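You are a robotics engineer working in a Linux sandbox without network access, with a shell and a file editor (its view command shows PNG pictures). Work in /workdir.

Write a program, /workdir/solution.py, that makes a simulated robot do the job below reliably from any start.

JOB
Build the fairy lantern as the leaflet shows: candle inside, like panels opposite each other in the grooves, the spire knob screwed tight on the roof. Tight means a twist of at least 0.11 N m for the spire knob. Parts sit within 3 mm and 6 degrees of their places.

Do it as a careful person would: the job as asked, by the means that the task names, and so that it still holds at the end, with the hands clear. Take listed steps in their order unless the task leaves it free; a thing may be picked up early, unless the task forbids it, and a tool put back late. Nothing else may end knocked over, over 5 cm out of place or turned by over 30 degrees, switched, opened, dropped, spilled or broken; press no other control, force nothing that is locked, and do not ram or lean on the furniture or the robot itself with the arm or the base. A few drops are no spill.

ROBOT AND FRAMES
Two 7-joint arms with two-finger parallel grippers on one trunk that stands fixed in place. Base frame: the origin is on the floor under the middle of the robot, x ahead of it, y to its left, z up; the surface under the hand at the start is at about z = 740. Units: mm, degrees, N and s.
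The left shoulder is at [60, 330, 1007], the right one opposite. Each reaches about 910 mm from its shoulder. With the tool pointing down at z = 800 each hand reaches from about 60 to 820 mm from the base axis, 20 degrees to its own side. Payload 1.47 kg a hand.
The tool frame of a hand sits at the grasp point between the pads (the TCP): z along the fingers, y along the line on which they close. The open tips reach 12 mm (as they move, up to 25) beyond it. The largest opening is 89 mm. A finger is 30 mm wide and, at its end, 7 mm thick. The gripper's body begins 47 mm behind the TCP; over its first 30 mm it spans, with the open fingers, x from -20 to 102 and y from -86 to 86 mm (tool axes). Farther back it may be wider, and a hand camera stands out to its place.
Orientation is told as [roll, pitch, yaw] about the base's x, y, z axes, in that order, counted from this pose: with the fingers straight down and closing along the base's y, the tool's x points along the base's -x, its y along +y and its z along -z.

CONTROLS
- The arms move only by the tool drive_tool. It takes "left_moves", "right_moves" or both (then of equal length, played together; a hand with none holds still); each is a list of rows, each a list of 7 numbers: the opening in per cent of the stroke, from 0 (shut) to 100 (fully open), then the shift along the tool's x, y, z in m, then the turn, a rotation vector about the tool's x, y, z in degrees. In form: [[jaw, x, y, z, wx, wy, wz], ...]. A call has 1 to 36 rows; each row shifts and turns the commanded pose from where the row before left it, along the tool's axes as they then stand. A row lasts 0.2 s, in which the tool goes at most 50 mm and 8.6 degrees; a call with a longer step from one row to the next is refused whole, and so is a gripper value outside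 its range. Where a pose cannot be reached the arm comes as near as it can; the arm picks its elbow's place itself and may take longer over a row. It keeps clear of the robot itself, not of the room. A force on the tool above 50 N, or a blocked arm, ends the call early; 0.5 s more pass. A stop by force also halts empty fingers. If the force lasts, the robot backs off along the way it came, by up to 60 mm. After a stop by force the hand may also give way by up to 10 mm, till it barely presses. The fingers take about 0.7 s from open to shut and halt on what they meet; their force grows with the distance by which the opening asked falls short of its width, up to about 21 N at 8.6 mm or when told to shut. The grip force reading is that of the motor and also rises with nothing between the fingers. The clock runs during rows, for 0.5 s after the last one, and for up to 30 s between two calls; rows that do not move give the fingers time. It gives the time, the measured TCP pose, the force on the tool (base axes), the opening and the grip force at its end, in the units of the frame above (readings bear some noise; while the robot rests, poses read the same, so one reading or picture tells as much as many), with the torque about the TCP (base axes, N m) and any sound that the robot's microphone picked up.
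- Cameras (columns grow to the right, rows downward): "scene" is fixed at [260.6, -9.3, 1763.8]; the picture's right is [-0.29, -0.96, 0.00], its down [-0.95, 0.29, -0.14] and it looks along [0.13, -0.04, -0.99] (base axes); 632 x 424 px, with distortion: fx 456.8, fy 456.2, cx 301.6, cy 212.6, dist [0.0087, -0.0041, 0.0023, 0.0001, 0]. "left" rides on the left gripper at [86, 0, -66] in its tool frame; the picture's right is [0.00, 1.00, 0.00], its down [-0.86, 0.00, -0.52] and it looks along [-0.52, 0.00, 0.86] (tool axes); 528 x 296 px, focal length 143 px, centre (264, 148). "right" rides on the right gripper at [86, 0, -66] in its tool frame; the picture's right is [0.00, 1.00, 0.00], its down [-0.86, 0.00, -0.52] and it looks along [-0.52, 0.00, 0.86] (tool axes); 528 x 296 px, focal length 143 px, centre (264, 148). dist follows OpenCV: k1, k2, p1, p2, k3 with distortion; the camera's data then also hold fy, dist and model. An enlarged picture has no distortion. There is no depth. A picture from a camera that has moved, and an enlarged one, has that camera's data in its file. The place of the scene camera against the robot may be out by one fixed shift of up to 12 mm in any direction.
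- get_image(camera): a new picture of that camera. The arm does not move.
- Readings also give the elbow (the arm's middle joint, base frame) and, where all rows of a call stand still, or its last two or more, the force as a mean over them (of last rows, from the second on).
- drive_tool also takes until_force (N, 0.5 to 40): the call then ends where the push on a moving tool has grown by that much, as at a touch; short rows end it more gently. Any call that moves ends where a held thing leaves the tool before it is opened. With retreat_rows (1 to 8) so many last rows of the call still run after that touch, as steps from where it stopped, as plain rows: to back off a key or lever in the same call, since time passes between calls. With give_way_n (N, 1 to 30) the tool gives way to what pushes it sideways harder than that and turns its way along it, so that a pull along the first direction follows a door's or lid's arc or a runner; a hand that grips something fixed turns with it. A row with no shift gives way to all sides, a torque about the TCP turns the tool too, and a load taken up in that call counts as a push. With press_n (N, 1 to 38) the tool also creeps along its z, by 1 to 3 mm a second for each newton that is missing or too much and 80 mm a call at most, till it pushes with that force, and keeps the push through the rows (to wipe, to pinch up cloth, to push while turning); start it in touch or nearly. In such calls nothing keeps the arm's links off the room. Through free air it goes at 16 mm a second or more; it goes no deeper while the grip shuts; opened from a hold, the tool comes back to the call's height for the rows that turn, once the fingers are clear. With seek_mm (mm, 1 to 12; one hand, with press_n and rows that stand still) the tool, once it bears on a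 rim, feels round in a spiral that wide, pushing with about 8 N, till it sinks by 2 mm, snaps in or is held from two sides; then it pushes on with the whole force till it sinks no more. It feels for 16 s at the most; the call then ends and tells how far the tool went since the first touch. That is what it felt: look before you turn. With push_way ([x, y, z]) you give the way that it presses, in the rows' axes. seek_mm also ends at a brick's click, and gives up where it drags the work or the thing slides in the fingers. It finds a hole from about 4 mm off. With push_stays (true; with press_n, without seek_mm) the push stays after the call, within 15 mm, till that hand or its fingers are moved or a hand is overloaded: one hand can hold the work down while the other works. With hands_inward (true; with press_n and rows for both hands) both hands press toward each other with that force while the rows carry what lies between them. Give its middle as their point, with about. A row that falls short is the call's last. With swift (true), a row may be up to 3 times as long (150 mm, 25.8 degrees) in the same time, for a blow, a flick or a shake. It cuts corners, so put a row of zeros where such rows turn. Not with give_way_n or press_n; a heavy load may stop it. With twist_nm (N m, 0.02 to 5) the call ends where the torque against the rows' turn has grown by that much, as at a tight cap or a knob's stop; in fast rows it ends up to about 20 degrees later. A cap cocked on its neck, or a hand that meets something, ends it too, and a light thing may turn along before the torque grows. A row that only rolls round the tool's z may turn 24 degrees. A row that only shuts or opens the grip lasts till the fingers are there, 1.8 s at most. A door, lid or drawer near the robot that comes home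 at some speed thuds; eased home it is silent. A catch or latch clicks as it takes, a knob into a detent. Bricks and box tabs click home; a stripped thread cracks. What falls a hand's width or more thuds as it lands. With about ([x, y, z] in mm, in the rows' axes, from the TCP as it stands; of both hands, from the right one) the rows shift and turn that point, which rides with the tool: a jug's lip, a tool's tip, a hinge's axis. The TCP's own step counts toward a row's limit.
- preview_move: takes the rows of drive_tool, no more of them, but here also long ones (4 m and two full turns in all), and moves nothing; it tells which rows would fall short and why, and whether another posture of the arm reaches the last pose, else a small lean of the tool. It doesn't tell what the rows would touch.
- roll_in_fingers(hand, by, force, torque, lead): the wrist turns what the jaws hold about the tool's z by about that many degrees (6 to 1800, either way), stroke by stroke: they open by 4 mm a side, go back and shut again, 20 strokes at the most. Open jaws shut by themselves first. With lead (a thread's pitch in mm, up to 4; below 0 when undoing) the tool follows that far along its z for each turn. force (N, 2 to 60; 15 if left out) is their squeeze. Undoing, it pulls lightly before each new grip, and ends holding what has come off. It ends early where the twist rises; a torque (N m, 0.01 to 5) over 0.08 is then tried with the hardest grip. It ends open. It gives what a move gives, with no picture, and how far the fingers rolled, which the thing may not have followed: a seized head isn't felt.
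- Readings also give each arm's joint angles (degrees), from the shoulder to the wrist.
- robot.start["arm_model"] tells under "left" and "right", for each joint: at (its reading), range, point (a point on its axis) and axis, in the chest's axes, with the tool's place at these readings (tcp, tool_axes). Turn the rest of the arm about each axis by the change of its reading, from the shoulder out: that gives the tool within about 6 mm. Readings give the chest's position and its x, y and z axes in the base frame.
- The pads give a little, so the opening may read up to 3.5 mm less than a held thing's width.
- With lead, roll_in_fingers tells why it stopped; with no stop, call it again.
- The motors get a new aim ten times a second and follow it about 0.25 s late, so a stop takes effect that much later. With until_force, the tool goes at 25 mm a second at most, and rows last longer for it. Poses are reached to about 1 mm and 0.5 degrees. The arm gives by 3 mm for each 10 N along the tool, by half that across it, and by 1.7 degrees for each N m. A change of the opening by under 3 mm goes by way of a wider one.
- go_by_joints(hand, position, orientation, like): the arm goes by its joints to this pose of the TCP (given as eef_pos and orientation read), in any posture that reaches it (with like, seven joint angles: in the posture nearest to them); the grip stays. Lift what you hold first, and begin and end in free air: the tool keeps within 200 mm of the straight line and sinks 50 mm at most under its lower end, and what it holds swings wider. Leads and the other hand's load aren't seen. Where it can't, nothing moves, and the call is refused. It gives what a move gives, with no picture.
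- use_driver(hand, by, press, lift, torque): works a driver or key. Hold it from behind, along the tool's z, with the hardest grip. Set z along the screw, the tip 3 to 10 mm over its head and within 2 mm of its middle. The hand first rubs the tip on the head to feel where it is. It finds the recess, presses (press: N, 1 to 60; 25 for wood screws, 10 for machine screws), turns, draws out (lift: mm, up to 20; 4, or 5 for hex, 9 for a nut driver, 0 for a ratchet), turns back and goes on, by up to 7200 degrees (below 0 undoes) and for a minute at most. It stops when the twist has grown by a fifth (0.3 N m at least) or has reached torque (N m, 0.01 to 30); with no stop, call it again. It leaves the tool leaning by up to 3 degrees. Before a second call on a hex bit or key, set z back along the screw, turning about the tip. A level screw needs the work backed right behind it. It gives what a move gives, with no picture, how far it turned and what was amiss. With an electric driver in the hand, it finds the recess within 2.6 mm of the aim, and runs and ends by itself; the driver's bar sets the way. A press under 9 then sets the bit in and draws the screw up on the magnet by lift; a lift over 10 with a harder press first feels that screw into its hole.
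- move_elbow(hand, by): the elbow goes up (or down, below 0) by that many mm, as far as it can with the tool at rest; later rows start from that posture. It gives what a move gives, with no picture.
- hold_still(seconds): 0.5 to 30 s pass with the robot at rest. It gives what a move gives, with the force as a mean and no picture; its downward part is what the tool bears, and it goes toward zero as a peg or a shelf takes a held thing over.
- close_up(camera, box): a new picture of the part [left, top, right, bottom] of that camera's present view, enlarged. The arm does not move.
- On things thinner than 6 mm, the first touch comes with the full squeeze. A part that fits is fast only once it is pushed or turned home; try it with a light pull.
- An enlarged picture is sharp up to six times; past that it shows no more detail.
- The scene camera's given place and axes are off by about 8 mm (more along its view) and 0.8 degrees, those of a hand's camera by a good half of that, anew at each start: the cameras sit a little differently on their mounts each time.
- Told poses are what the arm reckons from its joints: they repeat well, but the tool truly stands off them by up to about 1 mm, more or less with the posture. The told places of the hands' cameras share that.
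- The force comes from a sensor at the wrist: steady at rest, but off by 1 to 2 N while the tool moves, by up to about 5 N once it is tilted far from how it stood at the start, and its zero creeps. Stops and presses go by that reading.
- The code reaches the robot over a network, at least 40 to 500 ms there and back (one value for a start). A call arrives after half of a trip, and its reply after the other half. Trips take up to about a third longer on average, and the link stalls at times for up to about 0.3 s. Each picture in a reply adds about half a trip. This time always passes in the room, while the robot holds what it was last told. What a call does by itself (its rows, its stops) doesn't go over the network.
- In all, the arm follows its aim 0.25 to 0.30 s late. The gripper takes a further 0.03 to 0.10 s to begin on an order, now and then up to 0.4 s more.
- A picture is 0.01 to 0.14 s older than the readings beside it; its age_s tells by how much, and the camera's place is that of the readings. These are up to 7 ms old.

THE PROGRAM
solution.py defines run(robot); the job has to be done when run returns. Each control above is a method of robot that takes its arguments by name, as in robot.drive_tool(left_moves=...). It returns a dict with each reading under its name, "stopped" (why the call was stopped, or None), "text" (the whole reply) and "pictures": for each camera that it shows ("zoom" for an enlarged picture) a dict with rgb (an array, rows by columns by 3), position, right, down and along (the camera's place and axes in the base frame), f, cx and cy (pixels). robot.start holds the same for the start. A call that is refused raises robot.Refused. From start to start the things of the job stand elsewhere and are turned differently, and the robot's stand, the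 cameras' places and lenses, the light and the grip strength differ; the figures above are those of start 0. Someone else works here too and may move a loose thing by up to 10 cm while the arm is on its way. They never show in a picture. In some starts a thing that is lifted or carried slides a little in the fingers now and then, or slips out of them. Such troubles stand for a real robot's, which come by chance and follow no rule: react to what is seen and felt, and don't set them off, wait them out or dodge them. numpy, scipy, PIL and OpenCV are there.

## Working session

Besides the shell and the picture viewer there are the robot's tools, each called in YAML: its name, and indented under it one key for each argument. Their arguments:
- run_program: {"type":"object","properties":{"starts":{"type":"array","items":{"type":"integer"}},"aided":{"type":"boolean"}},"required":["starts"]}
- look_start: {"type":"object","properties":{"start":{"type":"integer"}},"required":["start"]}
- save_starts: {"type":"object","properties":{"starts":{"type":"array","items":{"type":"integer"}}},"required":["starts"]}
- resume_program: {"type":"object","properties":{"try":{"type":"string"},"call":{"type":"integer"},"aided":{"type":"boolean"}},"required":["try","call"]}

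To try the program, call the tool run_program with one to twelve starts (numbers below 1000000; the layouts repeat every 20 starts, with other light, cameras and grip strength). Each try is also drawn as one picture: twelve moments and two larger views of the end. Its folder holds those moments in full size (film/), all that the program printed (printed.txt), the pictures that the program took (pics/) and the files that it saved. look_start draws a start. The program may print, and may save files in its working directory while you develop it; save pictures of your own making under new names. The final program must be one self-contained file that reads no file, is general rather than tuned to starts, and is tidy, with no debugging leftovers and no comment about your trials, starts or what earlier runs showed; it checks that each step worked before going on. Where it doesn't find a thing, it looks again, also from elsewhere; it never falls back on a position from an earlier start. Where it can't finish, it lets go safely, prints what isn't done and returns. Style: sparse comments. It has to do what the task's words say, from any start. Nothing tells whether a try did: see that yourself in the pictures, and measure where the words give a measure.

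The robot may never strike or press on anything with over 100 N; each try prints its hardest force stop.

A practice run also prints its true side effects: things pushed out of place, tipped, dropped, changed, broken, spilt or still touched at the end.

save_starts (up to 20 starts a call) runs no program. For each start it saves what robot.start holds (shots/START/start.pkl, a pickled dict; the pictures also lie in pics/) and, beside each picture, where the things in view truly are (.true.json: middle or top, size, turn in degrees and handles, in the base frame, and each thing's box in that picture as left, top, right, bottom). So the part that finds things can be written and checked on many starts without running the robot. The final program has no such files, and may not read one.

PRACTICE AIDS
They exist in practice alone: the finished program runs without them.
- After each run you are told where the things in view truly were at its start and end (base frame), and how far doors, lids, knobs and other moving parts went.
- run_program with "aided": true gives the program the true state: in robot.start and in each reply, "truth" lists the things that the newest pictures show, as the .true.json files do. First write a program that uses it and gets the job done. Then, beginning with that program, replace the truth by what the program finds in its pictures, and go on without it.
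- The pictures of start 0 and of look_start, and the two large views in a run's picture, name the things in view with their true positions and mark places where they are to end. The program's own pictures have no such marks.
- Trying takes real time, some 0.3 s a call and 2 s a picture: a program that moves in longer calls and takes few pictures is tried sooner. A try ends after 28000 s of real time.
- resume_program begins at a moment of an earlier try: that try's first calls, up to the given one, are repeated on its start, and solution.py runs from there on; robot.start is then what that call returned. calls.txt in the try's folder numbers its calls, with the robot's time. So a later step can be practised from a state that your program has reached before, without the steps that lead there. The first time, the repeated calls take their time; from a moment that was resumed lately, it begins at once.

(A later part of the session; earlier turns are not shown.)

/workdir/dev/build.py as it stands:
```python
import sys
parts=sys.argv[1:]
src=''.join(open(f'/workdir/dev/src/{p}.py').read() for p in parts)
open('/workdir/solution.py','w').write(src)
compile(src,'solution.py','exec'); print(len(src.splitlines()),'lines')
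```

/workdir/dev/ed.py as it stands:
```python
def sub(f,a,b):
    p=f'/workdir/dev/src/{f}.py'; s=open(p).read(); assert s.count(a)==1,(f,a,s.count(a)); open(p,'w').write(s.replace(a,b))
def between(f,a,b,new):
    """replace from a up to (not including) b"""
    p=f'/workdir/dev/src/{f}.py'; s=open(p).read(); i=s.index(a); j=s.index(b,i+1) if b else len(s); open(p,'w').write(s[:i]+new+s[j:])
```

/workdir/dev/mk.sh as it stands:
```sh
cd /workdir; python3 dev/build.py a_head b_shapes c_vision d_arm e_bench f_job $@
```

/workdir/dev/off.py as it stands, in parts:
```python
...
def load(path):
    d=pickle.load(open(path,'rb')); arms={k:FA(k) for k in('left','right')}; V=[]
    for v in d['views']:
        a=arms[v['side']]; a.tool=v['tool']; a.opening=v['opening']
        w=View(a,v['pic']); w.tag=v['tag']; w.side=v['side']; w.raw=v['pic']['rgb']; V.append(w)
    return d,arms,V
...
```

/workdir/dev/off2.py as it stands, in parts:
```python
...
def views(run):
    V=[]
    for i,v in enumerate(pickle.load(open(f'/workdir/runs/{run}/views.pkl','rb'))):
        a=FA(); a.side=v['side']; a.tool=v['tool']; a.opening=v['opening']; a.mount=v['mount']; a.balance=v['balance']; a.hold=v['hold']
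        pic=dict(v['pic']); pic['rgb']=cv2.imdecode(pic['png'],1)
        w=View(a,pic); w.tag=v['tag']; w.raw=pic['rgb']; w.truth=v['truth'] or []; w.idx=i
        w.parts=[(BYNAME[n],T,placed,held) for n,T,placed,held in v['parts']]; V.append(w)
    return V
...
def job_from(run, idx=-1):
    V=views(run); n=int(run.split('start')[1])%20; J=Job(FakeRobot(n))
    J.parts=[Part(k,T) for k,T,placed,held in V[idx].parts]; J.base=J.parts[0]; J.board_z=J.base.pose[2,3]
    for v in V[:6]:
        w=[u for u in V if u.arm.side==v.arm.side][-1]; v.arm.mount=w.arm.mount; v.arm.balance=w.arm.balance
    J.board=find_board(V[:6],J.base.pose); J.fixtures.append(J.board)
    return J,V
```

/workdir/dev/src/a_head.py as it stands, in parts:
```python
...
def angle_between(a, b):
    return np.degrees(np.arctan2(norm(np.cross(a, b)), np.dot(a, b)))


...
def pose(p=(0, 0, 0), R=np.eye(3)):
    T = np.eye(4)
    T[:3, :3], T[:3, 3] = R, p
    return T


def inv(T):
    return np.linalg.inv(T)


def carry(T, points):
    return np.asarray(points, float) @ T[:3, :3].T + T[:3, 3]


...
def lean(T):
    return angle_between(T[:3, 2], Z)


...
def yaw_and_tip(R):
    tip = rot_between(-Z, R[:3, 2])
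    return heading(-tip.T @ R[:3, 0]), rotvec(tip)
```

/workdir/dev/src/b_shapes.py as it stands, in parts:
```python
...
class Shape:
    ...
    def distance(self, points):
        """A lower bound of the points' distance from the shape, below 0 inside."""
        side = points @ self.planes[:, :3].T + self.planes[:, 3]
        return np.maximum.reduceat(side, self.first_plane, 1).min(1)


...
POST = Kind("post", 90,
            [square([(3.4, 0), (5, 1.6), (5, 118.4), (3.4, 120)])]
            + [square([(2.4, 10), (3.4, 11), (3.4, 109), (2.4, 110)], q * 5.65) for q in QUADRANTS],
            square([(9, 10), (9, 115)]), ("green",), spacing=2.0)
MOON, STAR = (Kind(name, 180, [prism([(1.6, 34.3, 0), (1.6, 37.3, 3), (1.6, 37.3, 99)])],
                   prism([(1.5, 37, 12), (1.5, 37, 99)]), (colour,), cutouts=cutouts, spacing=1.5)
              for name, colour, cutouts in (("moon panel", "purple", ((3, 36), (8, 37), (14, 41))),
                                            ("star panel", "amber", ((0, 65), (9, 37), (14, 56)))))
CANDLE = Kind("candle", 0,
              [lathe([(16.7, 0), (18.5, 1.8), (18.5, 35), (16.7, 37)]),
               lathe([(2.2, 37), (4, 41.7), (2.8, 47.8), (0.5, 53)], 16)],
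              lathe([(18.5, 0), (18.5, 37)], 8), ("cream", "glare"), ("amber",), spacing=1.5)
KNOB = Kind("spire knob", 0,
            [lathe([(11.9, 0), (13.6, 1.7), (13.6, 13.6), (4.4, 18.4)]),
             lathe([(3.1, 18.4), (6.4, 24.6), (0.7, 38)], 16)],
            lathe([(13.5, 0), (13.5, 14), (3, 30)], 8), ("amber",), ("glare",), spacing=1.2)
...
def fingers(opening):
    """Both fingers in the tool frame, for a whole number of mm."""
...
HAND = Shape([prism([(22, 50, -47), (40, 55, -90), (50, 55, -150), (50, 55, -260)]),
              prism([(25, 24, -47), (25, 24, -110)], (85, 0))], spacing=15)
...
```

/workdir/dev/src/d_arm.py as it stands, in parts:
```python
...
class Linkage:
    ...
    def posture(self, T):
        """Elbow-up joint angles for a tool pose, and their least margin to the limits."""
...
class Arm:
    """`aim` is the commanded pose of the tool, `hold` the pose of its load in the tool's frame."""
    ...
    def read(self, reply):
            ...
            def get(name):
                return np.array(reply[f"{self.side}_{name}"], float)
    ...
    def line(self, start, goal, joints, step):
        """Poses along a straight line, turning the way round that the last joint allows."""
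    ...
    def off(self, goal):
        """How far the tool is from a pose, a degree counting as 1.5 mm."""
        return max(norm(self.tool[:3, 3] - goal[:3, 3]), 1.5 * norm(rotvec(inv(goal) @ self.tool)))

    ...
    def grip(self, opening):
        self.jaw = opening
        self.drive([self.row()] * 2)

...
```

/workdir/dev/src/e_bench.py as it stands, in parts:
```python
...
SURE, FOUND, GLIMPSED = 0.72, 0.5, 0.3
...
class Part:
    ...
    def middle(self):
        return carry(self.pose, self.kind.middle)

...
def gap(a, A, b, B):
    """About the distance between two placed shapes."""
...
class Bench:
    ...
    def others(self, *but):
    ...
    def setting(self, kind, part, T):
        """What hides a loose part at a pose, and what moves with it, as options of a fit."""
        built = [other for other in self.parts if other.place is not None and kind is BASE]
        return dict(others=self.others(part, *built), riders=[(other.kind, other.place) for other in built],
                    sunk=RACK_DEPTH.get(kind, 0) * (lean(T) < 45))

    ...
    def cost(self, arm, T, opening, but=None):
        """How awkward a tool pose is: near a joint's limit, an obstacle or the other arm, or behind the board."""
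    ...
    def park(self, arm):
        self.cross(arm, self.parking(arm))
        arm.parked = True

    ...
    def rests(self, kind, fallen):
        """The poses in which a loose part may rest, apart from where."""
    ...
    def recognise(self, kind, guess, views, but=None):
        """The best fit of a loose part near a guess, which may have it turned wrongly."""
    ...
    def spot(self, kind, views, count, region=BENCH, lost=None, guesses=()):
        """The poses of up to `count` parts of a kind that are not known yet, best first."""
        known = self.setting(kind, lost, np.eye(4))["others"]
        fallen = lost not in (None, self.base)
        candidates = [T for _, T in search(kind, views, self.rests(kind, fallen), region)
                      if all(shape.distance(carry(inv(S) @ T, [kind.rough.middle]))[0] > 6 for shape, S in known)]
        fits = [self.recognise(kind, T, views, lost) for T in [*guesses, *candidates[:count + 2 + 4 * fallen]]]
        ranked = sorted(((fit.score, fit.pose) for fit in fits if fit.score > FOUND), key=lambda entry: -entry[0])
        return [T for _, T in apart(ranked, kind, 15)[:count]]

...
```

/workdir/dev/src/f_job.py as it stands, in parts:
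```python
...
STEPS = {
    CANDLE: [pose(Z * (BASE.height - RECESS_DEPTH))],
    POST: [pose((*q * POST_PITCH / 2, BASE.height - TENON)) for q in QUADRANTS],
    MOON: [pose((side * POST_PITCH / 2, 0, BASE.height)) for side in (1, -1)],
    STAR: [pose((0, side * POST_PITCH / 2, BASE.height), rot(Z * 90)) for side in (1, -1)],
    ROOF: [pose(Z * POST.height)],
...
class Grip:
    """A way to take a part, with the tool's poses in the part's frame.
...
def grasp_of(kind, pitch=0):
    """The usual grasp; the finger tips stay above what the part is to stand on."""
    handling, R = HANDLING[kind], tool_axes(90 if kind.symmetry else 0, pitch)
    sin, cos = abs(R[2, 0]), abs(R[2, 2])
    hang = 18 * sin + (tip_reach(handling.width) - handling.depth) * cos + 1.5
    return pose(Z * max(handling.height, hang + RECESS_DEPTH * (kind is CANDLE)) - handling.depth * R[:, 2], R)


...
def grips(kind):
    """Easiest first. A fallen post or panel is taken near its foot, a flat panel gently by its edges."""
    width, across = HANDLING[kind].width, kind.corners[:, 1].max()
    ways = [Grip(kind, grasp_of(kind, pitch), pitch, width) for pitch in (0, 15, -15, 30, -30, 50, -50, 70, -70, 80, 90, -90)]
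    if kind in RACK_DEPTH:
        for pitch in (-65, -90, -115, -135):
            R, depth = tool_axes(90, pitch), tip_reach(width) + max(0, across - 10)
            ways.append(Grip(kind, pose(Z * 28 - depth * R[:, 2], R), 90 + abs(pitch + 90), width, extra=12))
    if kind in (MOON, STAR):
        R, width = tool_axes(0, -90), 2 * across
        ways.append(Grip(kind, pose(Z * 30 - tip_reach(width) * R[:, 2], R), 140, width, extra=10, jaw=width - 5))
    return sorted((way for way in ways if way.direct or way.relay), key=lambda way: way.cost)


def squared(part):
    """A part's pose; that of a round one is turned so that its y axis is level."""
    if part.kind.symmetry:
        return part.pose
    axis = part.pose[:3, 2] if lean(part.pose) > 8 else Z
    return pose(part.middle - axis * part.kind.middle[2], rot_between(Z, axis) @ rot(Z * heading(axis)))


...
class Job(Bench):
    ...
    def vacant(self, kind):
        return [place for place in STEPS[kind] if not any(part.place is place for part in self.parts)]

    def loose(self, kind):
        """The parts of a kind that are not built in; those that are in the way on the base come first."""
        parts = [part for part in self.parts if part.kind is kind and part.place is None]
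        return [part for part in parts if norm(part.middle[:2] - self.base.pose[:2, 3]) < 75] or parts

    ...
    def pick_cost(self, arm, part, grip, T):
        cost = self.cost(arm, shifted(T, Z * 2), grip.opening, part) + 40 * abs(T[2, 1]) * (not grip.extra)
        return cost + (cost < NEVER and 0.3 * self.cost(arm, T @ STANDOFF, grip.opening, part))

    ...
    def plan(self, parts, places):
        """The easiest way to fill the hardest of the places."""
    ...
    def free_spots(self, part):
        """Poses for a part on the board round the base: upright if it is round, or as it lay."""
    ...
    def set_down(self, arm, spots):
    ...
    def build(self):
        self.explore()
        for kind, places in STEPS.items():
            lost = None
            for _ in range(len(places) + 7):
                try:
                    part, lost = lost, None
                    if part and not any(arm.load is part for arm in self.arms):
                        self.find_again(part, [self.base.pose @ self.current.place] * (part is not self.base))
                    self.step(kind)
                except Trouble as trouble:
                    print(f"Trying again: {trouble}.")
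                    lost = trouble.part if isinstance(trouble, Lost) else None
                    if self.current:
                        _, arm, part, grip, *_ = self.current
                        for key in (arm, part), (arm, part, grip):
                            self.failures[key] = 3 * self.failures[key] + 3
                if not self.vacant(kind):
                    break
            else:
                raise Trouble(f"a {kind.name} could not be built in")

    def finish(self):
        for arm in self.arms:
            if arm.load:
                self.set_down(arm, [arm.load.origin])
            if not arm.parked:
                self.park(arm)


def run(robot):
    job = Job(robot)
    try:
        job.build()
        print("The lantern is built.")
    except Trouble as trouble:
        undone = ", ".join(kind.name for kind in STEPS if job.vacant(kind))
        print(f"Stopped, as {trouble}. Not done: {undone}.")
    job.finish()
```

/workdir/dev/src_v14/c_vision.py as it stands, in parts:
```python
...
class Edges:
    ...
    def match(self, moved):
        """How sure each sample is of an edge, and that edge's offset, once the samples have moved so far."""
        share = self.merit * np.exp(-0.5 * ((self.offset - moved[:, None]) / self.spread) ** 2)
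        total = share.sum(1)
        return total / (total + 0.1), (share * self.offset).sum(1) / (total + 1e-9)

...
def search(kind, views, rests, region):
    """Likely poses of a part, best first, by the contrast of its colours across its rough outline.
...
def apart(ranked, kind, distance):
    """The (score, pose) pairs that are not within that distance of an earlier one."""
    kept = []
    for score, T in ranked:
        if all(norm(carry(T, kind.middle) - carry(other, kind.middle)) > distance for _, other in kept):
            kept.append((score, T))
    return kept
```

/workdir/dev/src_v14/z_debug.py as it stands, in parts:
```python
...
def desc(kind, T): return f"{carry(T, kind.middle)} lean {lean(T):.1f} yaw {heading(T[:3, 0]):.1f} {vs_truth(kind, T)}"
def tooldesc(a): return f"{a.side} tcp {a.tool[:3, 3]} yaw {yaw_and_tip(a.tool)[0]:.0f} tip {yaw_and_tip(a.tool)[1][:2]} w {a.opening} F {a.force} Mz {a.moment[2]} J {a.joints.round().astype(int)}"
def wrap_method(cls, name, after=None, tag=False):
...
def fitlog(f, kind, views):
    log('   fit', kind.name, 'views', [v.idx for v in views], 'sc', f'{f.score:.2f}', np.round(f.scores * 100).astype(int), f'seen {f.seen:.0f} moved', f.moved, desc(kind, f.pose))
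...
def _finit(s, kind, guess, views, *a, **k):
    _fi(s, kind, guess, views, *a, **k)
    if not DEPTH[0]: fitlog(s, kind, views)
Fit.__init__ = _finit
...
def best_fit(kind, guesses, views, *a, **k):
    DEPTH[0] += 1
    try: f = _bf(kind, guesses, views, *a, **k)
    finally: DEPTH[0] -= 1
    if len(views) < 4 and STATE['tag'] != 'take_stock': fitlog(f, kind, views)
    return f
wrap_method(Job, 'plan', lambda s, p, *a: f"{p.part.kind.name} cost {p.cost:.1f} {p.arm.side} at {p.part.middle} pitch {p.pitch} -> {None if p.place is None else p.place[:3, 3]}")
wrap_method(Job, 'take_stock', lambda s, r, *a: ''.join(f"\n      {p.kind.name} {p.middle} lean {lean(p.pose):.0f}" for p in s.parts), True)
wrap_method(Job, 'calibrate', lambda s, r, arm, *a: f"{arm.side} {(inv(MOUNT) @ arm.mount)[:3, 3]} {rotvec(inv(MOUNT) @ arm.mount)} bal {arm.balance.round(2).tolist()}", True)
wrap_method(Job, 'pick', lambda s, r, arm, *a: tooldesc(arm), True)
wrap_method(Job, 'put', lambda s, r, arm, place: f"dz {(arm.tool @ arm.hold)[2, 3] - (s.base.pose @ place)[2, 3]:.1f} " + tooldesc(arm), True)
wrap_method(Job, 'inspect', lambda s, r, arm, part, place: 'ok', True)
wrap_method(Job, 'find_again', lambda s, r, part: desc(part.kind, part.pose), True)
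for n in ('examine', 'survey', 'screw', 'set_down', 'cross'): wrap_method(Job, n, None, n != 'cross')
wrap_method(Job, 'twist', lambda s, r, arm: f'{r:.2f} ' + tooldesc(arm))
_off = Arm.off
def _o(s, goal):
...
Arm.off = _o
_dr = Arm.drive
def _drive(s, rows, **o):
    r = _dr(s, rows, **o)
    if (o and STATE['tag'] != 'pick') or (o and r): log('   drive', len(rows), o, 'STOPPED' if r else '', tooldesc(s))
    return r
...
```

```bash
cd /workdir; cat > /tmp/e2.py <<'E'
exec(open('/workdir/dev/ed.py').read())
sub('f_job','3 * self.failures[key] + 3','4 * self.failures[key] + 2')
between('e_bench','        known = self.setting(kind, lost','        return [T for _, T in apart(ranked, kind, 15)','''        known, fallen = self.setting(kind, lost, np.eye(4))["others"], lost not in (None, self.base)

        def is_new(T):
            return all(shape.distance(carry(inv(S) @ T, [kind.rough.middle]))[0] > 1.5 for shape, S in known)

        candidates = [T for _, T in search(kind, views, self.rests(kind, fallen), region) if is_new(T)]
        fits = [self.recognise(kind, T, views, lost) for T in [*guesses, *candidates[:count + 3 + 4 * fallen]]]
        ranked = sorted(((fit.score, fit.pose) for fit in fits if fit.score > FOUND and is_new(fit.pose)),
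                        key=lambda entry: -entry[0])
''')
between('f_job','    def finish(self):',None,'''    def finish(self):
        for arm in self.arms:
            with contextlib.suppress(Trouble):
                if arm.load:
                    self.set_down(arm, [arm.load.origin])
            with contextlib.suppress(Trouble):
                if not arm.parked:
                    self.park(arm)


def run(robot):
    job = Job(robot)
    try:
        job.build()
        print("The lantern is built.")
    except (Trouble, robot.Refused) as trouble:
        undone = ", ".join(kind.name for kind in STEPS if job.vacant(kind))
        print(f"Stopped, as {trouble}. Not done: {undone}.")
    job.finish()
''')
# debug tail
sub('z_debug','''pitch {p.pitch} -> {None if p.place is None else p.place[:3, 3]}")''','''pitch {round(angle_between(p.grasp[:3, 2], -Z) * (1 if p.grasp[2, 0] > -1e-6 else -1))} w {p.grip.width:.0f}{'' if p.direct else ' relay'} -> {p.place[:3, 3]}")''')
sub('z_debug',"wrap_method(Job, 'pick', lambda s, r, arm, *a: tooldesc(arm), True)","wrap_method(Job, 'seize', lambda s, r, arm, *a: tooldesc(arm), True)\nwrap_method(Job, 'fetch', None, True)\nwrap_method(Job, 'hand_over', lambda s, r, arm: 'done', True)")
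sub('z_debug',"lambda s, r, part: desc(part.kind, part.pose), True)","lambda s, r, part, *a: desc(part.kind, part.pose), True)")
between('z_debug','_off = Arm.off','_dr = Arm.drive','''_mv = Arm.move
def _move(s, *goals, **k):
    r = _mv(s, *goals, **k)
    if not r and s.off(goals[-1]) > 8: log('MISSED', goals[-1][:3, 3], f'yaw {yaw_and_tip(goals[-1])[0]:.0f}', tooldesc(s))
    return r
Arm.move = _move
''')
sub('z_debug',"STATE['tag'] != 'pick'","STATE['tag'] != 'seize'")
sub('z_debug',"if len(views) < 4 and STATE['tag'] != 'take_stock'","if len(views) < 5 and STATE['tag'] != 'take_stock'")
sub('z_debug',"if not DEPTH[0]: fitlog(s, kind, views)","if not DEPTH[0] and not (k.get('frame') is not None): fitlog(s, kind, views)")
sub('z_debug',"wrap_method(Job, 'twist'","wrap_method(Job, 'track_load', lambda s, r, arm, *a, **k: f'slid {arm.load.pose[2, 3] - (arm.tool @ arm.hold)[2, 3]:.1f} ' + desc(arm.load.kind, arm.tool @ arm.hold))\nwrap_method(Job, 'twist'")
E
python3 /tmp/e2.py; sed -i "s/m=re.match(r'plan (.\*) cost (\\\\S+) (\\\\w+) at .\* pitch (-?\\\\d+)',t); plan=f\"/&/" dev/summ.py
cat > dev/summ.py <<'E'
import sys,re,glob
for d in sys.argv[1:]:
  for run in sorted(glob.glob(f'/workdir/runs/{d}*')):
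    L=open(run+'/log.txt').read().split('\n'); print('==',run.split('/')[-1], open(run+'/printed.txt').read().strip().split('\n')[-2:][0][:100]); line=''
    for l in L:
        t=l[12:] if l.startswith('[') else l
        if re.match(r'(TROUBLE|STOP|REFUSED|MISSED|Traceback|find_again|NOTE|hand_over)',t) or 'Error' in l or ('SOUND' in t and 'thud' not in t): 
            if line: print('  ',line); line=''
            print('  ',re.sub(r' +',' ',l)[:190])
        elif t.startswith('plan'):
            m=re.match(r'plan (.*) cost (\S+) (\w+) at .* pitch (-?\d+)',t); plan=f"{m[1][:4]}/{m[3][0]}{'/p'+m[4] if m[4]!='0' else ''}{'/c%.0f'%float(m[2]) if float(m[2])>40 else ''}"; n=0; slid=''
            if 'relay' in t and 'relay' not in line[-8:]: line+=f' {plan} relay'
        elif "until_force" in t and t.strip().startswith("drive"): n+=1
        elif "seek_mm" in t: plan+="+s"
        elif t.startswith('track_load') and float(t.split()[2])>2: slid+=f" sl{float(t.split()[2]):.0f}"
        elif t.startswith('put'):
            dz=float(t.split()[2]); line+=f" {plan}{' x%d'%n if n>1 else ''}{slid}{' dz%.0f'%dz if abs(dz)>1.5 else ''};"
    print('  ',line, L[-2][:12])
E
cat > /tmp/t4.py <<'E'
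exec(open('/workdir/dev/off2.py').read())
for run in ('014_start206','011_start116','011_start112','011_start115','014_start214','014_start210'):
    try:
        V=views(run); idx=[v.idx for v in V if v.tag=='examine'][0]
    except Exception as e: print(run,e); continue
    J,V=job_from(run,idx)
    for a in J.arms: a.parked=True
    print(run,[(p.kind.name[:4],p.middle.round().tolist(),round(lean(p.pose))) for p in J.parts if p.kind in (CANDLE,KNOB)], len(J.parts))
    for kind in (CANDLE,KNOB,POST,MOON):
        t=time.time()
        try: p=J.plan(J.loose(kind),J.vacant(kind)); print('  ',kind.name,round(p.cost),p.arm.side,round(angle_between(p.grasp[:3, 2], -Z) * (1 if p.grasp[2, 0] > -1e-6 else -1)),p.direct, p.arm.linkage.posture(squared(p.part)@p.grasp)[0],f'{time.time()-t:.1f}s')
        except Trouble as e: print('  ',e)
E
python3 /tmp/t4.py
```

```text
014_start206 [('spir', [211.0, 142.0, 765.0], 11), ('cand', [173.0, 216.0, 760.0], 92)] 12
   candle 343 right -90 False [ 78.9  31.7  -0.1 107.5  -2.6  40.7  87.4] 0.1s
   spire knob 42 right 0 True [ 75.6  20.6  -1.2 127.8 -20.2  27.4  77.4] 1.6s
   post 0 left 0 True [ 11.1   3.7  -0.  133.2  -0.1  43.2 -78.2] 0.6s
   moon panel 4 left 0 True [ -2.6   0.5  -0.  138.6   0.8  38.5 -93.1] 0.2s
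011_start116 [('spir', [356.0, -260.0, 763.0], 35), ('cand', [327.0, -96.0, 760.0], 90)] 12
   candle 60 left 70 True [ 64.6  21.4  -2.2 127.  -38.4  28.7 -80.2] 1.4s
   spire knob 86 right -50 False [ 12.6   1.9  -0.  148.2   1.5  45.    2.9] 0.7s
   post 1 right 0 True [ 32.9  53.2  -0.   56.6  -0.1  70.1 123.8] 0.7s
   moon panel 8 left 15 True [ 23.   -4.9  -0.5 146.9  24.3  31.8 -87.6] 0.3s
011_start112 [('spir', [652.0, -152.0, 770.0], 2), ('cand', [327.0, 104.0, 757.0], 92)] 12
   candle 92 right 70 True [ 65.6  22.1  -3.  127.3 -44.3  26.3 -79.8] 1.0s
   spire knob 15 right 0 True [  16.8   41.4   -0.    90.    -0.    48.6 -133.2] 1.6s
   post 2 right 0 True [ 28.5  15.3  -0.  117.3  -4.9  51.2 -56.5] 0.3s
   moon panel 7 left 0 True [ 13.6  28.9  -0.   98.7  -1.3  50.5 -74.6] 0.1s
011_start115 [('spir', [463.0, -269.0, 770.0], 2), ('cand', [250.0, 38.0, 769.0], 19)] 12
   candle 21 right 0 True [ 67.9   9.2  -0.6 143.3 -41.1  27.5 108.6] 3.4s
   spire knob 17 right 0 True [  8.6   9.4  -0.  142.    0.   28.7 -51.4] 1.3s
   post 0 left 0 True [ 21.   16.7   0.  116.1   0.2  47.2 -68.6] 0.6s
   moon panel 4 left 0 True [ 10.1   9.9  -0.  126.8  -0.8  40.2 -79.5] 0.2s
014_start214 [('spir', [291.0, -307.0, 771.0], 1), ('cand', [295.0, -220.0, 777.0], 1)] 12
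   candle 19 left 0 True [ 66.8  37.   -0.   95.9   0.   47.1 126.8] 3.0s
   spire knob 66 right 0 True [  5.6 -23.    0.  176.5   0.   26.5   5.6] 1.9s
   post 0 left 0 True [ 46.3  -4.3  -0.  142.5   0.5  41.8 -42.8] 0.7s
   moon panel 5 left 0 True [ 21.4  14.5  -0.  120.6  -1.2  42.1 -67.7] 0.1s
014_start210 [('spir', [294.0, -276.0, 768.0], 1), ('cand', [291.0, 67.0, 776.0], 0)] 12
   candle 16 left 0 True [ 48.6  -0.9  -0.  153.6  -0.   27.4  48.7] 2.9s
   spire knob 60 right 0 True [ 13.1 -19.9   0.  174.9  -0.   25.  -46.9] 1.1s
   post 0 left 0 True [ 17.4   6.   -0.  130.5   0.   43.5 -71.6] 0.6s
   moon panel 4 left 0 True [  4.4   0.8  -0.  138.5   0.4  38.  -85.9] 0.1s
```

```bash
cd /workdir; cat > /tmp/t4.py <<'E'
exec(open('/workdir/dev/off2.py').read())
run='014_start206'
V=views(run); idx=[v.idx for v in V if v.tag=='examine'][0]
J,V=job_from(run,idx+2)
part=J.loose(CANDLE)[0]; print(part.pose, part.middle)
for grip in grips(CANDLE):
  for arm in J.arms:
    for g in grip.grasps:
        T=squared(part)@g
        if abs(T[2,1])<0.2 and T[2,2]<-0.3:
            hand=(fingers(57),HAND)
            gaps=[min(gap(p,T,s,S) for p in hand) for s,S in J.others(part)+J.fixtures]
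            low=carry(T,np.vstack([p.corners for p in hand]))[:,2].min()
            print(arm.side,round(angle_between(g[:3, 2], -Z) * (1 if g[2, 0] > -1e-6 else -1)),T[:3,3],'z',T[:3,2].round(1),round(J.pick_cost(arm,part,grip,T)),*arm.linkage.posture(T),f'gap {min(gaps):.0f} #{np.argmin(gaps)} low {low:.0f}')
E
python3 /tmp/t4.py
```

```text
[[ -0.   -0.1  -1.  199.4]
 [  0.   -1.    0.1 212.2]
 [ -1.    0.    0.  757.5]
 [  0.    0.    0.    1. ]] [173.1 215.5 757.6]
left 30 [162.3 216.8 764.7] z [ 0.9 -0.1 -0.5] 1000 [110.7   0.2  16.5 181.9 -61.1  58.7   2.1] -1.3745155518661534 gap -19 #11 low 693
right 30 [162.3 216.8 764.7] z [ 0.9 -0.1 -0.5] 1000 [100.9  48.9  -2.2  92.6 -57.3  74.9 -38.6] 74.06959803584047 gap -19 #11 low 693
left -30 [162.3 216.8 764.7] z [ 0.9 -0.1 -0.5] 1000 [ 110.7    0.2   16.5  181.9  -61.1   58.7 -177.9] -2.85119891207853 gap -19 #11 low 741
right -30 [162.3 216.8 764.7] z [ 0.9 -0.1 -0.5] 1000 [100.9  48.9  -2.2  92.6 -57.3  74.9 141.4] 33.63869422079881 gap -19 #11 low 741
left 50 [162.9 216.7 768.4] z [ 0.6 -0.1 -0.8] 1000 [109.1 -69.8  -0.2 202.1 -43.6  66.1 -52.8] -180.0 gap -19 #11 low 734
right 50 [162.9 216.7 768.4] z [ 0.6 -0.1 -0.8] 1000 [ 94.1  38.9  -2.  101.  -46.3  58.  -48.8] 80.86792001916484 gap -19 #11 low 734
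left -50 [162.9 216.7 768.4] z [ 0.6 -0.1 -0.8] 1000 [109.1 -69.8  -0.1 202.1 -43.6  66.1 127.2] -180.0 gap -19 #11 low 742
right -50 [162.9 216.7 768.4] z [ 0.6 -0.1 -0.8] 1000 [ 94.1  38.9  -2.  101.  -46.3  58.  131.2] 43.78235572898819 gap -19 #11 low 742
left 70 [167.  216.2 770.8] z [ 0.3 -0.  -0.9] 1000 [  68.6  -86.5   -4.5  202.7  -26.1   58.5 -106. ] -180.0 gap -19 #11 low 746
right 70 [167.  216.2 770.8] z [ 0.3 -0.  -0.9] 1000 [ 86.   33.2  -1.3 106.4 -27.6  44.5 -67.4] 88.99977827635185 gap -19 #11 low 746
left -70 [167.  216.2 770.8] z [ 0.3 -0.  -0.9] 1000 [ 68.6 -86.5  -4.5 202.7 -26.1  58.5  74. ] -180.0 gap -19 #11 low 746
right -70 [167.  216.2 770.8] z [ 0.3 -0.  -0.9] 1000 [ 86.   33.2  -1.3 106.5 -27.6  44.5 112.6] 62.41505320333874 gap -19 #11 low 746
left 80 [170.3 215.8 771.4] z [ 0.2 -0.  -1. ] 1000 [  55.6  -90.5    0.5  201.5   -7.7   62.8 -128.4] -30.712019545852357 gap -8 #11 low 748
right 80 [170.3 215.8 771.4] z [ 0.2 -0.  -1. ] 1000 [ 82.   32.   -0.8 107.7 -14.3  40.9 -80.6] 92.96261101633276 gap -8 #11 low 748
left 90 [174.2 215.3 771.6] z [-0.  0. -1.] 1000 [  44.9  -48.9   -0.   190.6    0.2   38.6 -142.4] -14.368305282364759 gap 12 #11 low 750
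right 90 [174.2 215.3 771.6] z [-0.  0. -1.] 190 [ 78.1  31.9   0.  107.5   0.4  40.6 -95.1] 79.86969446837709 gap 12 #11 low 750
left -90 [174.2 215.3 771.6] z [-0.  0. -1.] 1000 [ 45.  -49.   -0.  190.6   0.2  38.6  37.6] -14.384482092580313 gap 9 #4 low 750
right -90 [174.2 215.3 771.6] z [-0.  0. -1.] 185 [ 78.1  31.9   0.  107.5   0.4  40.6  84.9] 90.12986450324297 gap 9 #4 low 750
```

```bash
cd /workdir; cat > /tmp/e2.py <<'E'
exec(open('/workdir/dev/ed.py').read())
sub('f_job','''    ways = [Grip(kind, grasp_of(kind, pitch), pitch, width) for pitch in (0, 15, -15, 30, -30, 50, -50, 70, -70, 80, 90, -90)]
''','''    pitches = [0] + [sign * pitch for pitch in (15, 30, 50, 70, 80, 90, 110, 125) for sign in (1, -1)]
    ways = [Grip(kind, grasp_of(kind, pitch), pitch, width) for pitch in pitches]
''')
E
python3 /tmp/e2.py; python3 /tmp/t4.py | tail -10 | grep left;  cat > /tmp/t5.py <<'E'
exec(open('/workdir/dev/off2.py').read())
run='014_start206'
V=views(run); idx=[v.idx for v in V if v.tag=='examine'][0]
J,V=job_from(run,idx+2)
p=J.plan(J.loose(CANDLE),J.vacant(CANDLE)); print(p.cost,p.arm.side,p.direct)
arm,part=p.arm,p.part; part.pose=part.origin=squared(part); arm.tool=arm.aim=part.pose@p.grasp; arm.load=part; arm.hold=inv(p.grasp); arm.width=37
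t=time.time()
S=list(J.free_spots(part)); C=[J.cost(arm,T@inv(arm.hold),57,part)+lean(T) for T in S]; print(len(S),time.time()-t)
for k in np.argsort(C)[:5]:
    arm.load=None; part.pose=S[k]; q=J.plan([part],J.vacant(CANDLE)); print(round(C[k]),part.middle,S[k][:3,2],round(q.cost),q.arm.side,q.direct)
E
python3 /tmp/t5.py
```

```text
left -90 [174.2 215.3 771.6] z [-0.  0. -1.] 1000 [ 45.  -49.   -0.  190.6   0.2  38.6  37.6] -14.384482092580313 gap 9 #4 low 750
left 110 [176.5 215.  770.8] z [-0.3  0.  -0.9] 68 [  35.8  -21.    -1.2  174.5   12.5   45.3 -162.6] 9.70318323387255 gap 6 #4 low 746
left -110 [176.5 215.  770.8] z [-0.3  0.  -0.9] 60 [ 35.8 -21.1  -1.2 174.5  12.5  45.3  17.4] 9.68804404465088 gap 6 #4 low 746
left 125 [179.6 214.7 769.1] z [-0.6  0.1 -0.8] 1000 [  30.3   -4.    -1.2  162.2   15.1   56.  -170.3] 4.747654354867791 gap -22 #4 low 743
left -125 [179.6 214.7 769.1] z [-0.6  0.1 -0.8] 1000 [ 30.3  -4.   -1.2 162.2  15.1  56.    9.8] 28.18564188515903 gap -22 #4 low 743
156.5166242177973 left False
34 0.2511098384857178
100 [265.7  85.2 770.6] [-1.   0.1  0. ] 59 right True
101 [261.6 -49.2 770.6] [-1.   0.1  0. ] 82 right True
101 [261.6 -49.2 770.6] [-0.8 -0.6  0. ] 91 right False
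102 [261.6 -49.2 770.6] [-0.1 -1.   0. ] 92 right False
102 [265.7  85.2 770.6] [-0.6  0.8  0. ] 85 right True
```

```bash
cd /workdir; sh dev/mk.sh z_debug
```

```text
1552 lines
```

run_program:
  starts: [306,312,316]
  aided: true

```text
start 306: the program ran to its end; ended at 912 s after 451 calls; force stops 0; side effects: none; picture: runs/016_start306/film.png
truly, at the start (base frame, mm): electric candle middle [172.0, 216.0, 758.0], turned 83.0 degrees; grooved post middle [280.0, 245.0, 813.0], turned -90.0 degrees; grooved post middle [350.0, 245.0, 813.0], turned -90.0 degrees; grooved post middle [420.0, 245.0, 813.0], turned -90.0 degrees; grooved post middle [490.0, 245.0, 813.0], turned -90.0 degrees; moon panel middle [277.0, 347.0, 803.0], turned -90.0 degrees; star panel middle [347.0, 347.0, 803.0], turned -90.0 degrees; moon panel middle [487.0, 347.0, 803.0], turned -90.0 degrees; star panel middle [417.0, 347.0, 803.0], turned -90.0 degrees; lantern roof middle [471.0, -150.0, 785.0], turned 126.0 degrees; spire knob middle [206.0, 141.0, 762.0], turned -121.0 degrees; green t-shirt middle [565.0, -424.0, 775.0], its own corners (two of the hem, then the upper outer ends) [[522.0, -424.0, 745.0], [565.0, -440.0, 745.0], [614.0, -504.0, 745.0], [554.0, -318.0, 747.0]], the middle of its top edge [615.0, -399.0, 745.0], 20% lying open; shirt basket middle [570.0, -420.0, 765.0], turned -90.0 degrees; folded teal t-shirt middle [830.0, -380.0, 771.0], turned -89.0 degrees; folded teal t-shirt middle [840.0, -376.0, 750.0], turned -91.0 degrees; lantern leaflet middle [700.0, 10.0, 873.0], turned -82.0 degrees
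truly, at the end (base frame, mm): electric candle middle [395.0, 85.0, 791.0], turned 26.0 degrees; grooved post middle [438.0, 128.0, 821.0], turned 89.0 degrees; grooved post middle [438.0, 42.0, 821.0], turned 91.0 degrees; grooved post middle [352.0, 42.0, 821.0], turned 1.0 degrees; grooved post middle [353.0, 129.0, 821.0], turned 0.0 degrees; moon panel middle [352.0, 86.0, 820.0], turned -90.0 degrees; star panel middle [396.0, 128.0, 820.0], turned 0.0 degrees; moon panel middle [438.0, 85.0, 820.0], turned -89.0 degrees; star panel middle [396.0, 42.0, 820.0], turned 0.0 degrees; lantern roof middle [395.0, 85.0, 905.0], turned -1.0 degrees; spire knob middle [395.0, 85.0, 950.0], turned 95.0 degrees; green t-shirt middle [565.0, -424.0, 775.0], its own corners (two of the hem, then the upper outer ends) [[522.0, -424.0, 745.0], [565.0, -440.0, 745.0], [614.0, -504.0, 745.0], [554.0, -318.0, 747.0]], the middle of its top edge [615.0, -399.0, 745.0], 20% lying open; purple t-shirt middle [575.0, 594.0, 775.0], its own corners (two of the hem, then the upper outer ends) [[618.0, 594.0, 745.0], [575.0, 610.0, 745.0], [526.0, 674.0, 745.0], [586.0, 488.0, 747.0]], the middle of its top edge [525.0, 569.0, 745.0], 20% lying open; shirt basket middle [570.0, -420.0, 765.0], turned -90.0 degrees; shirt basket middle [570.0, 590.0, 765.0], turned -90.0 degrees; folded teal t-shirt middle [830.0, -380.0, 771.0], turned -89.0 degrees
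Trying again: a candle was in the fingers' way.
The lantern is built.
t 912 calls 451 cpu 65

start 312: the program ran to its end; ended at 1487 s after 564 calls; force stops 0; side effects: none; picture: runs/016_start312/film.png
truly, at the start (base frame, mm): electric candle middle [327.0, 102.0, 758.0], turned -88.0 degrees; grooved post middle [430.0, 95.0, 813.0], turned -90.0 degrees; grooved post middle [500.0, 95.0, 813.0], turned -90.0 degrees; grooved post middle [570.0, 95.0, 813.0], turned -90.0 degrees; grooved post middle [640.0, 95.0, 813.0], turned -90.0 degrees; moon panel middle [427.0, 197.0, 803.0], turned -90.0 degrees; star panel middle [497.0, 197.0, 803.0], turned -90.0 degrees; moon panel middle [637.0, 197.0, 803.0], turned -90.0 degrees; star panel middle [567.0, 197.0, 803.0], turned -90.0 degrees; lantern roof middle [580.0, -340.0, 785.0], turned 175.0 degrees; spire knob middle [652.0, -152.0, 770.0], turned -128.0 degrees; lantern base middle [545.0, -65.0, 761.0], turned -90.0 degrees; lantern project board middle [535.0, -65.0, 754.0], turned -90.0 degrees; purple t-shirt middle [725.0, 444.0, 775.0], its own corners (two of the hem, then the upper outer ends) [[768.0, 444.0, 745.0], [725.0, 460.0, 745.0], [676.0, 524.0, 745.0], [736.0, 338.0, 747.0]], the middle of its top edge [675.0, 419.0, 745.0], 20% lying open; shirt basket middle [720.0, 440.0, 765.0], turned -90.0 degrees
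truly, at the end (base frame, mm): electric candle middle [616.0, -28.0, 791.0], turned 62.0 degrees; grooved post middle [561.0, -2.0, 821.0], turned -71.0 degrees; grooved post middle [590.0, -83.0, 821.0], turned 21.0 degrees; grooved post middle [642.0, 27.0, 821.0], turned -70.0 degrees; grooved post middle [467.0, -372.0, 760.0], turned -75.0 degrees; moon panel middle [575.0, -42.0, 820.0], turned -69.0 degrees; star panel middle [631.0, -67.0, 820.0], turned 21.0 degrees; moon panel middle [656.0, -14.0, 820.0], turned -71.0 degrees; star panel middle [602.0, 13.0, 820.0], turned 20.0 degrees; lantern roof middle [616.0, -27.0, 905.0], turned -161.0 degrees; spire knob middle [616.0, -27.0, 950.0], turned 116.0 degrees; green t-shirt middle [715.0, -574.0, 775.0], its own corners (two of the hem, then the upper outer ends) [[672.0, -574.0, 745.0], [715.0, -590.0, 745.0], [764.0, -654.0, 745.0], [704.0, -468.0, 747.0]], the middle of its top edge [765.0, -549.0, 745.0], 20% lying open; shirt basket middle [720.0, -570.0, 765.0], turned -90.0 degrees
Trying again: a post is not in its place.
Trying again: a base is not where it was.
Trying again: a post is not in its place.
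Trying again: a post slipped out of the fingers.
The lantern is built.
t 1487 calls 564 cpu 199

start 316: the program ran to its end; ended at 843 s after 403 calls; force stops 0; side effects: none; picture: runs/016_start316/film.png
truly, at the start (base frame, mm): electric candle middle [327.0, -96.0, 758.0], turned -87.0 degrees; grooved post middle [430.0, 45.0, 813.0], turned -90.0 degrees; grooved post middle [500.0, 45.0, 813.0], turned -90.0 degrees; grooved post middle [570.0, 45.0, 813.0], turned -90.0 degrees; grooved post middle [640.0, 45.0, 813.0], turned -90.0 degrees; moon panel middle [427.0, 147.0, 803.0], turned -90.0 degrees; star panel middle [497.0, 147.0, 803.0], turned -90.0 degrees; moon panel middle [637.0, 147.0, 803.0], turned -90.0 degrees; star panel middle [567.0, 147.0, 803.0], turned -90.0 degrees; lantern roof middle [621.0, -359.0, 785.0], turned -116.0 degrees; spire knob middle [356.0, -260.0, 762.0], turned -95.0 degrees; lantern base middle [545.0, -115.0, 761.0], turned -90.0 degrees; lantern project board middle [535.0, -115.0, 754.0], turned -90.0 degrees
truly, at the end (base frame, mm): electric candle middle [545.0, -115.0, 791.0], turned 94.0 degrees; grooved post middle [503.0, -71.0, 821.0], turned -91.0 degrees; grooved post middle [502.0, -157.0, 821.0], turned 90.0 degrees; grooved post middle [589.0, -72.0, 821.0], turned -90.0 degrees; grooved post middle [588.0, -158.0, 821.0], turned 89.0 degrees; moon panel middle [589.0, -115.0, 820.0], turned -89.0 degrees; star panel middle [546.0, -72.0, 820.0], turned 0.0 degrees; moon panel middle [502.0, -114.0, 820.0], turned -90.0 degrees; star panel middle [546.0, -158.0, 820.0], turned 1.0 degrees; lantern roof middle [546.0, -115.0, 905.0], turned 89.0 degrees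; spire knob middle [546.0, -115.0, 950.0], turned 50.0 degrees; green t-shirt middle [716.0, -624.0, 775.0], its own corners (two of the hem, then the upper outer ends) [[672.0, -624.0, 745.0], [715.0, -640.0, 745.0], [764.0, -704.0, 745.0], [705.0, -518.0, 747.0]], the middle of its top edge [766.0, -599.0, 745.0], 20% lying open; shirt basket middle [720.0, -620.0, 765.0], turned -90.0 degrees
The lantern is built.
t 843 calls 403 cpu 52
```

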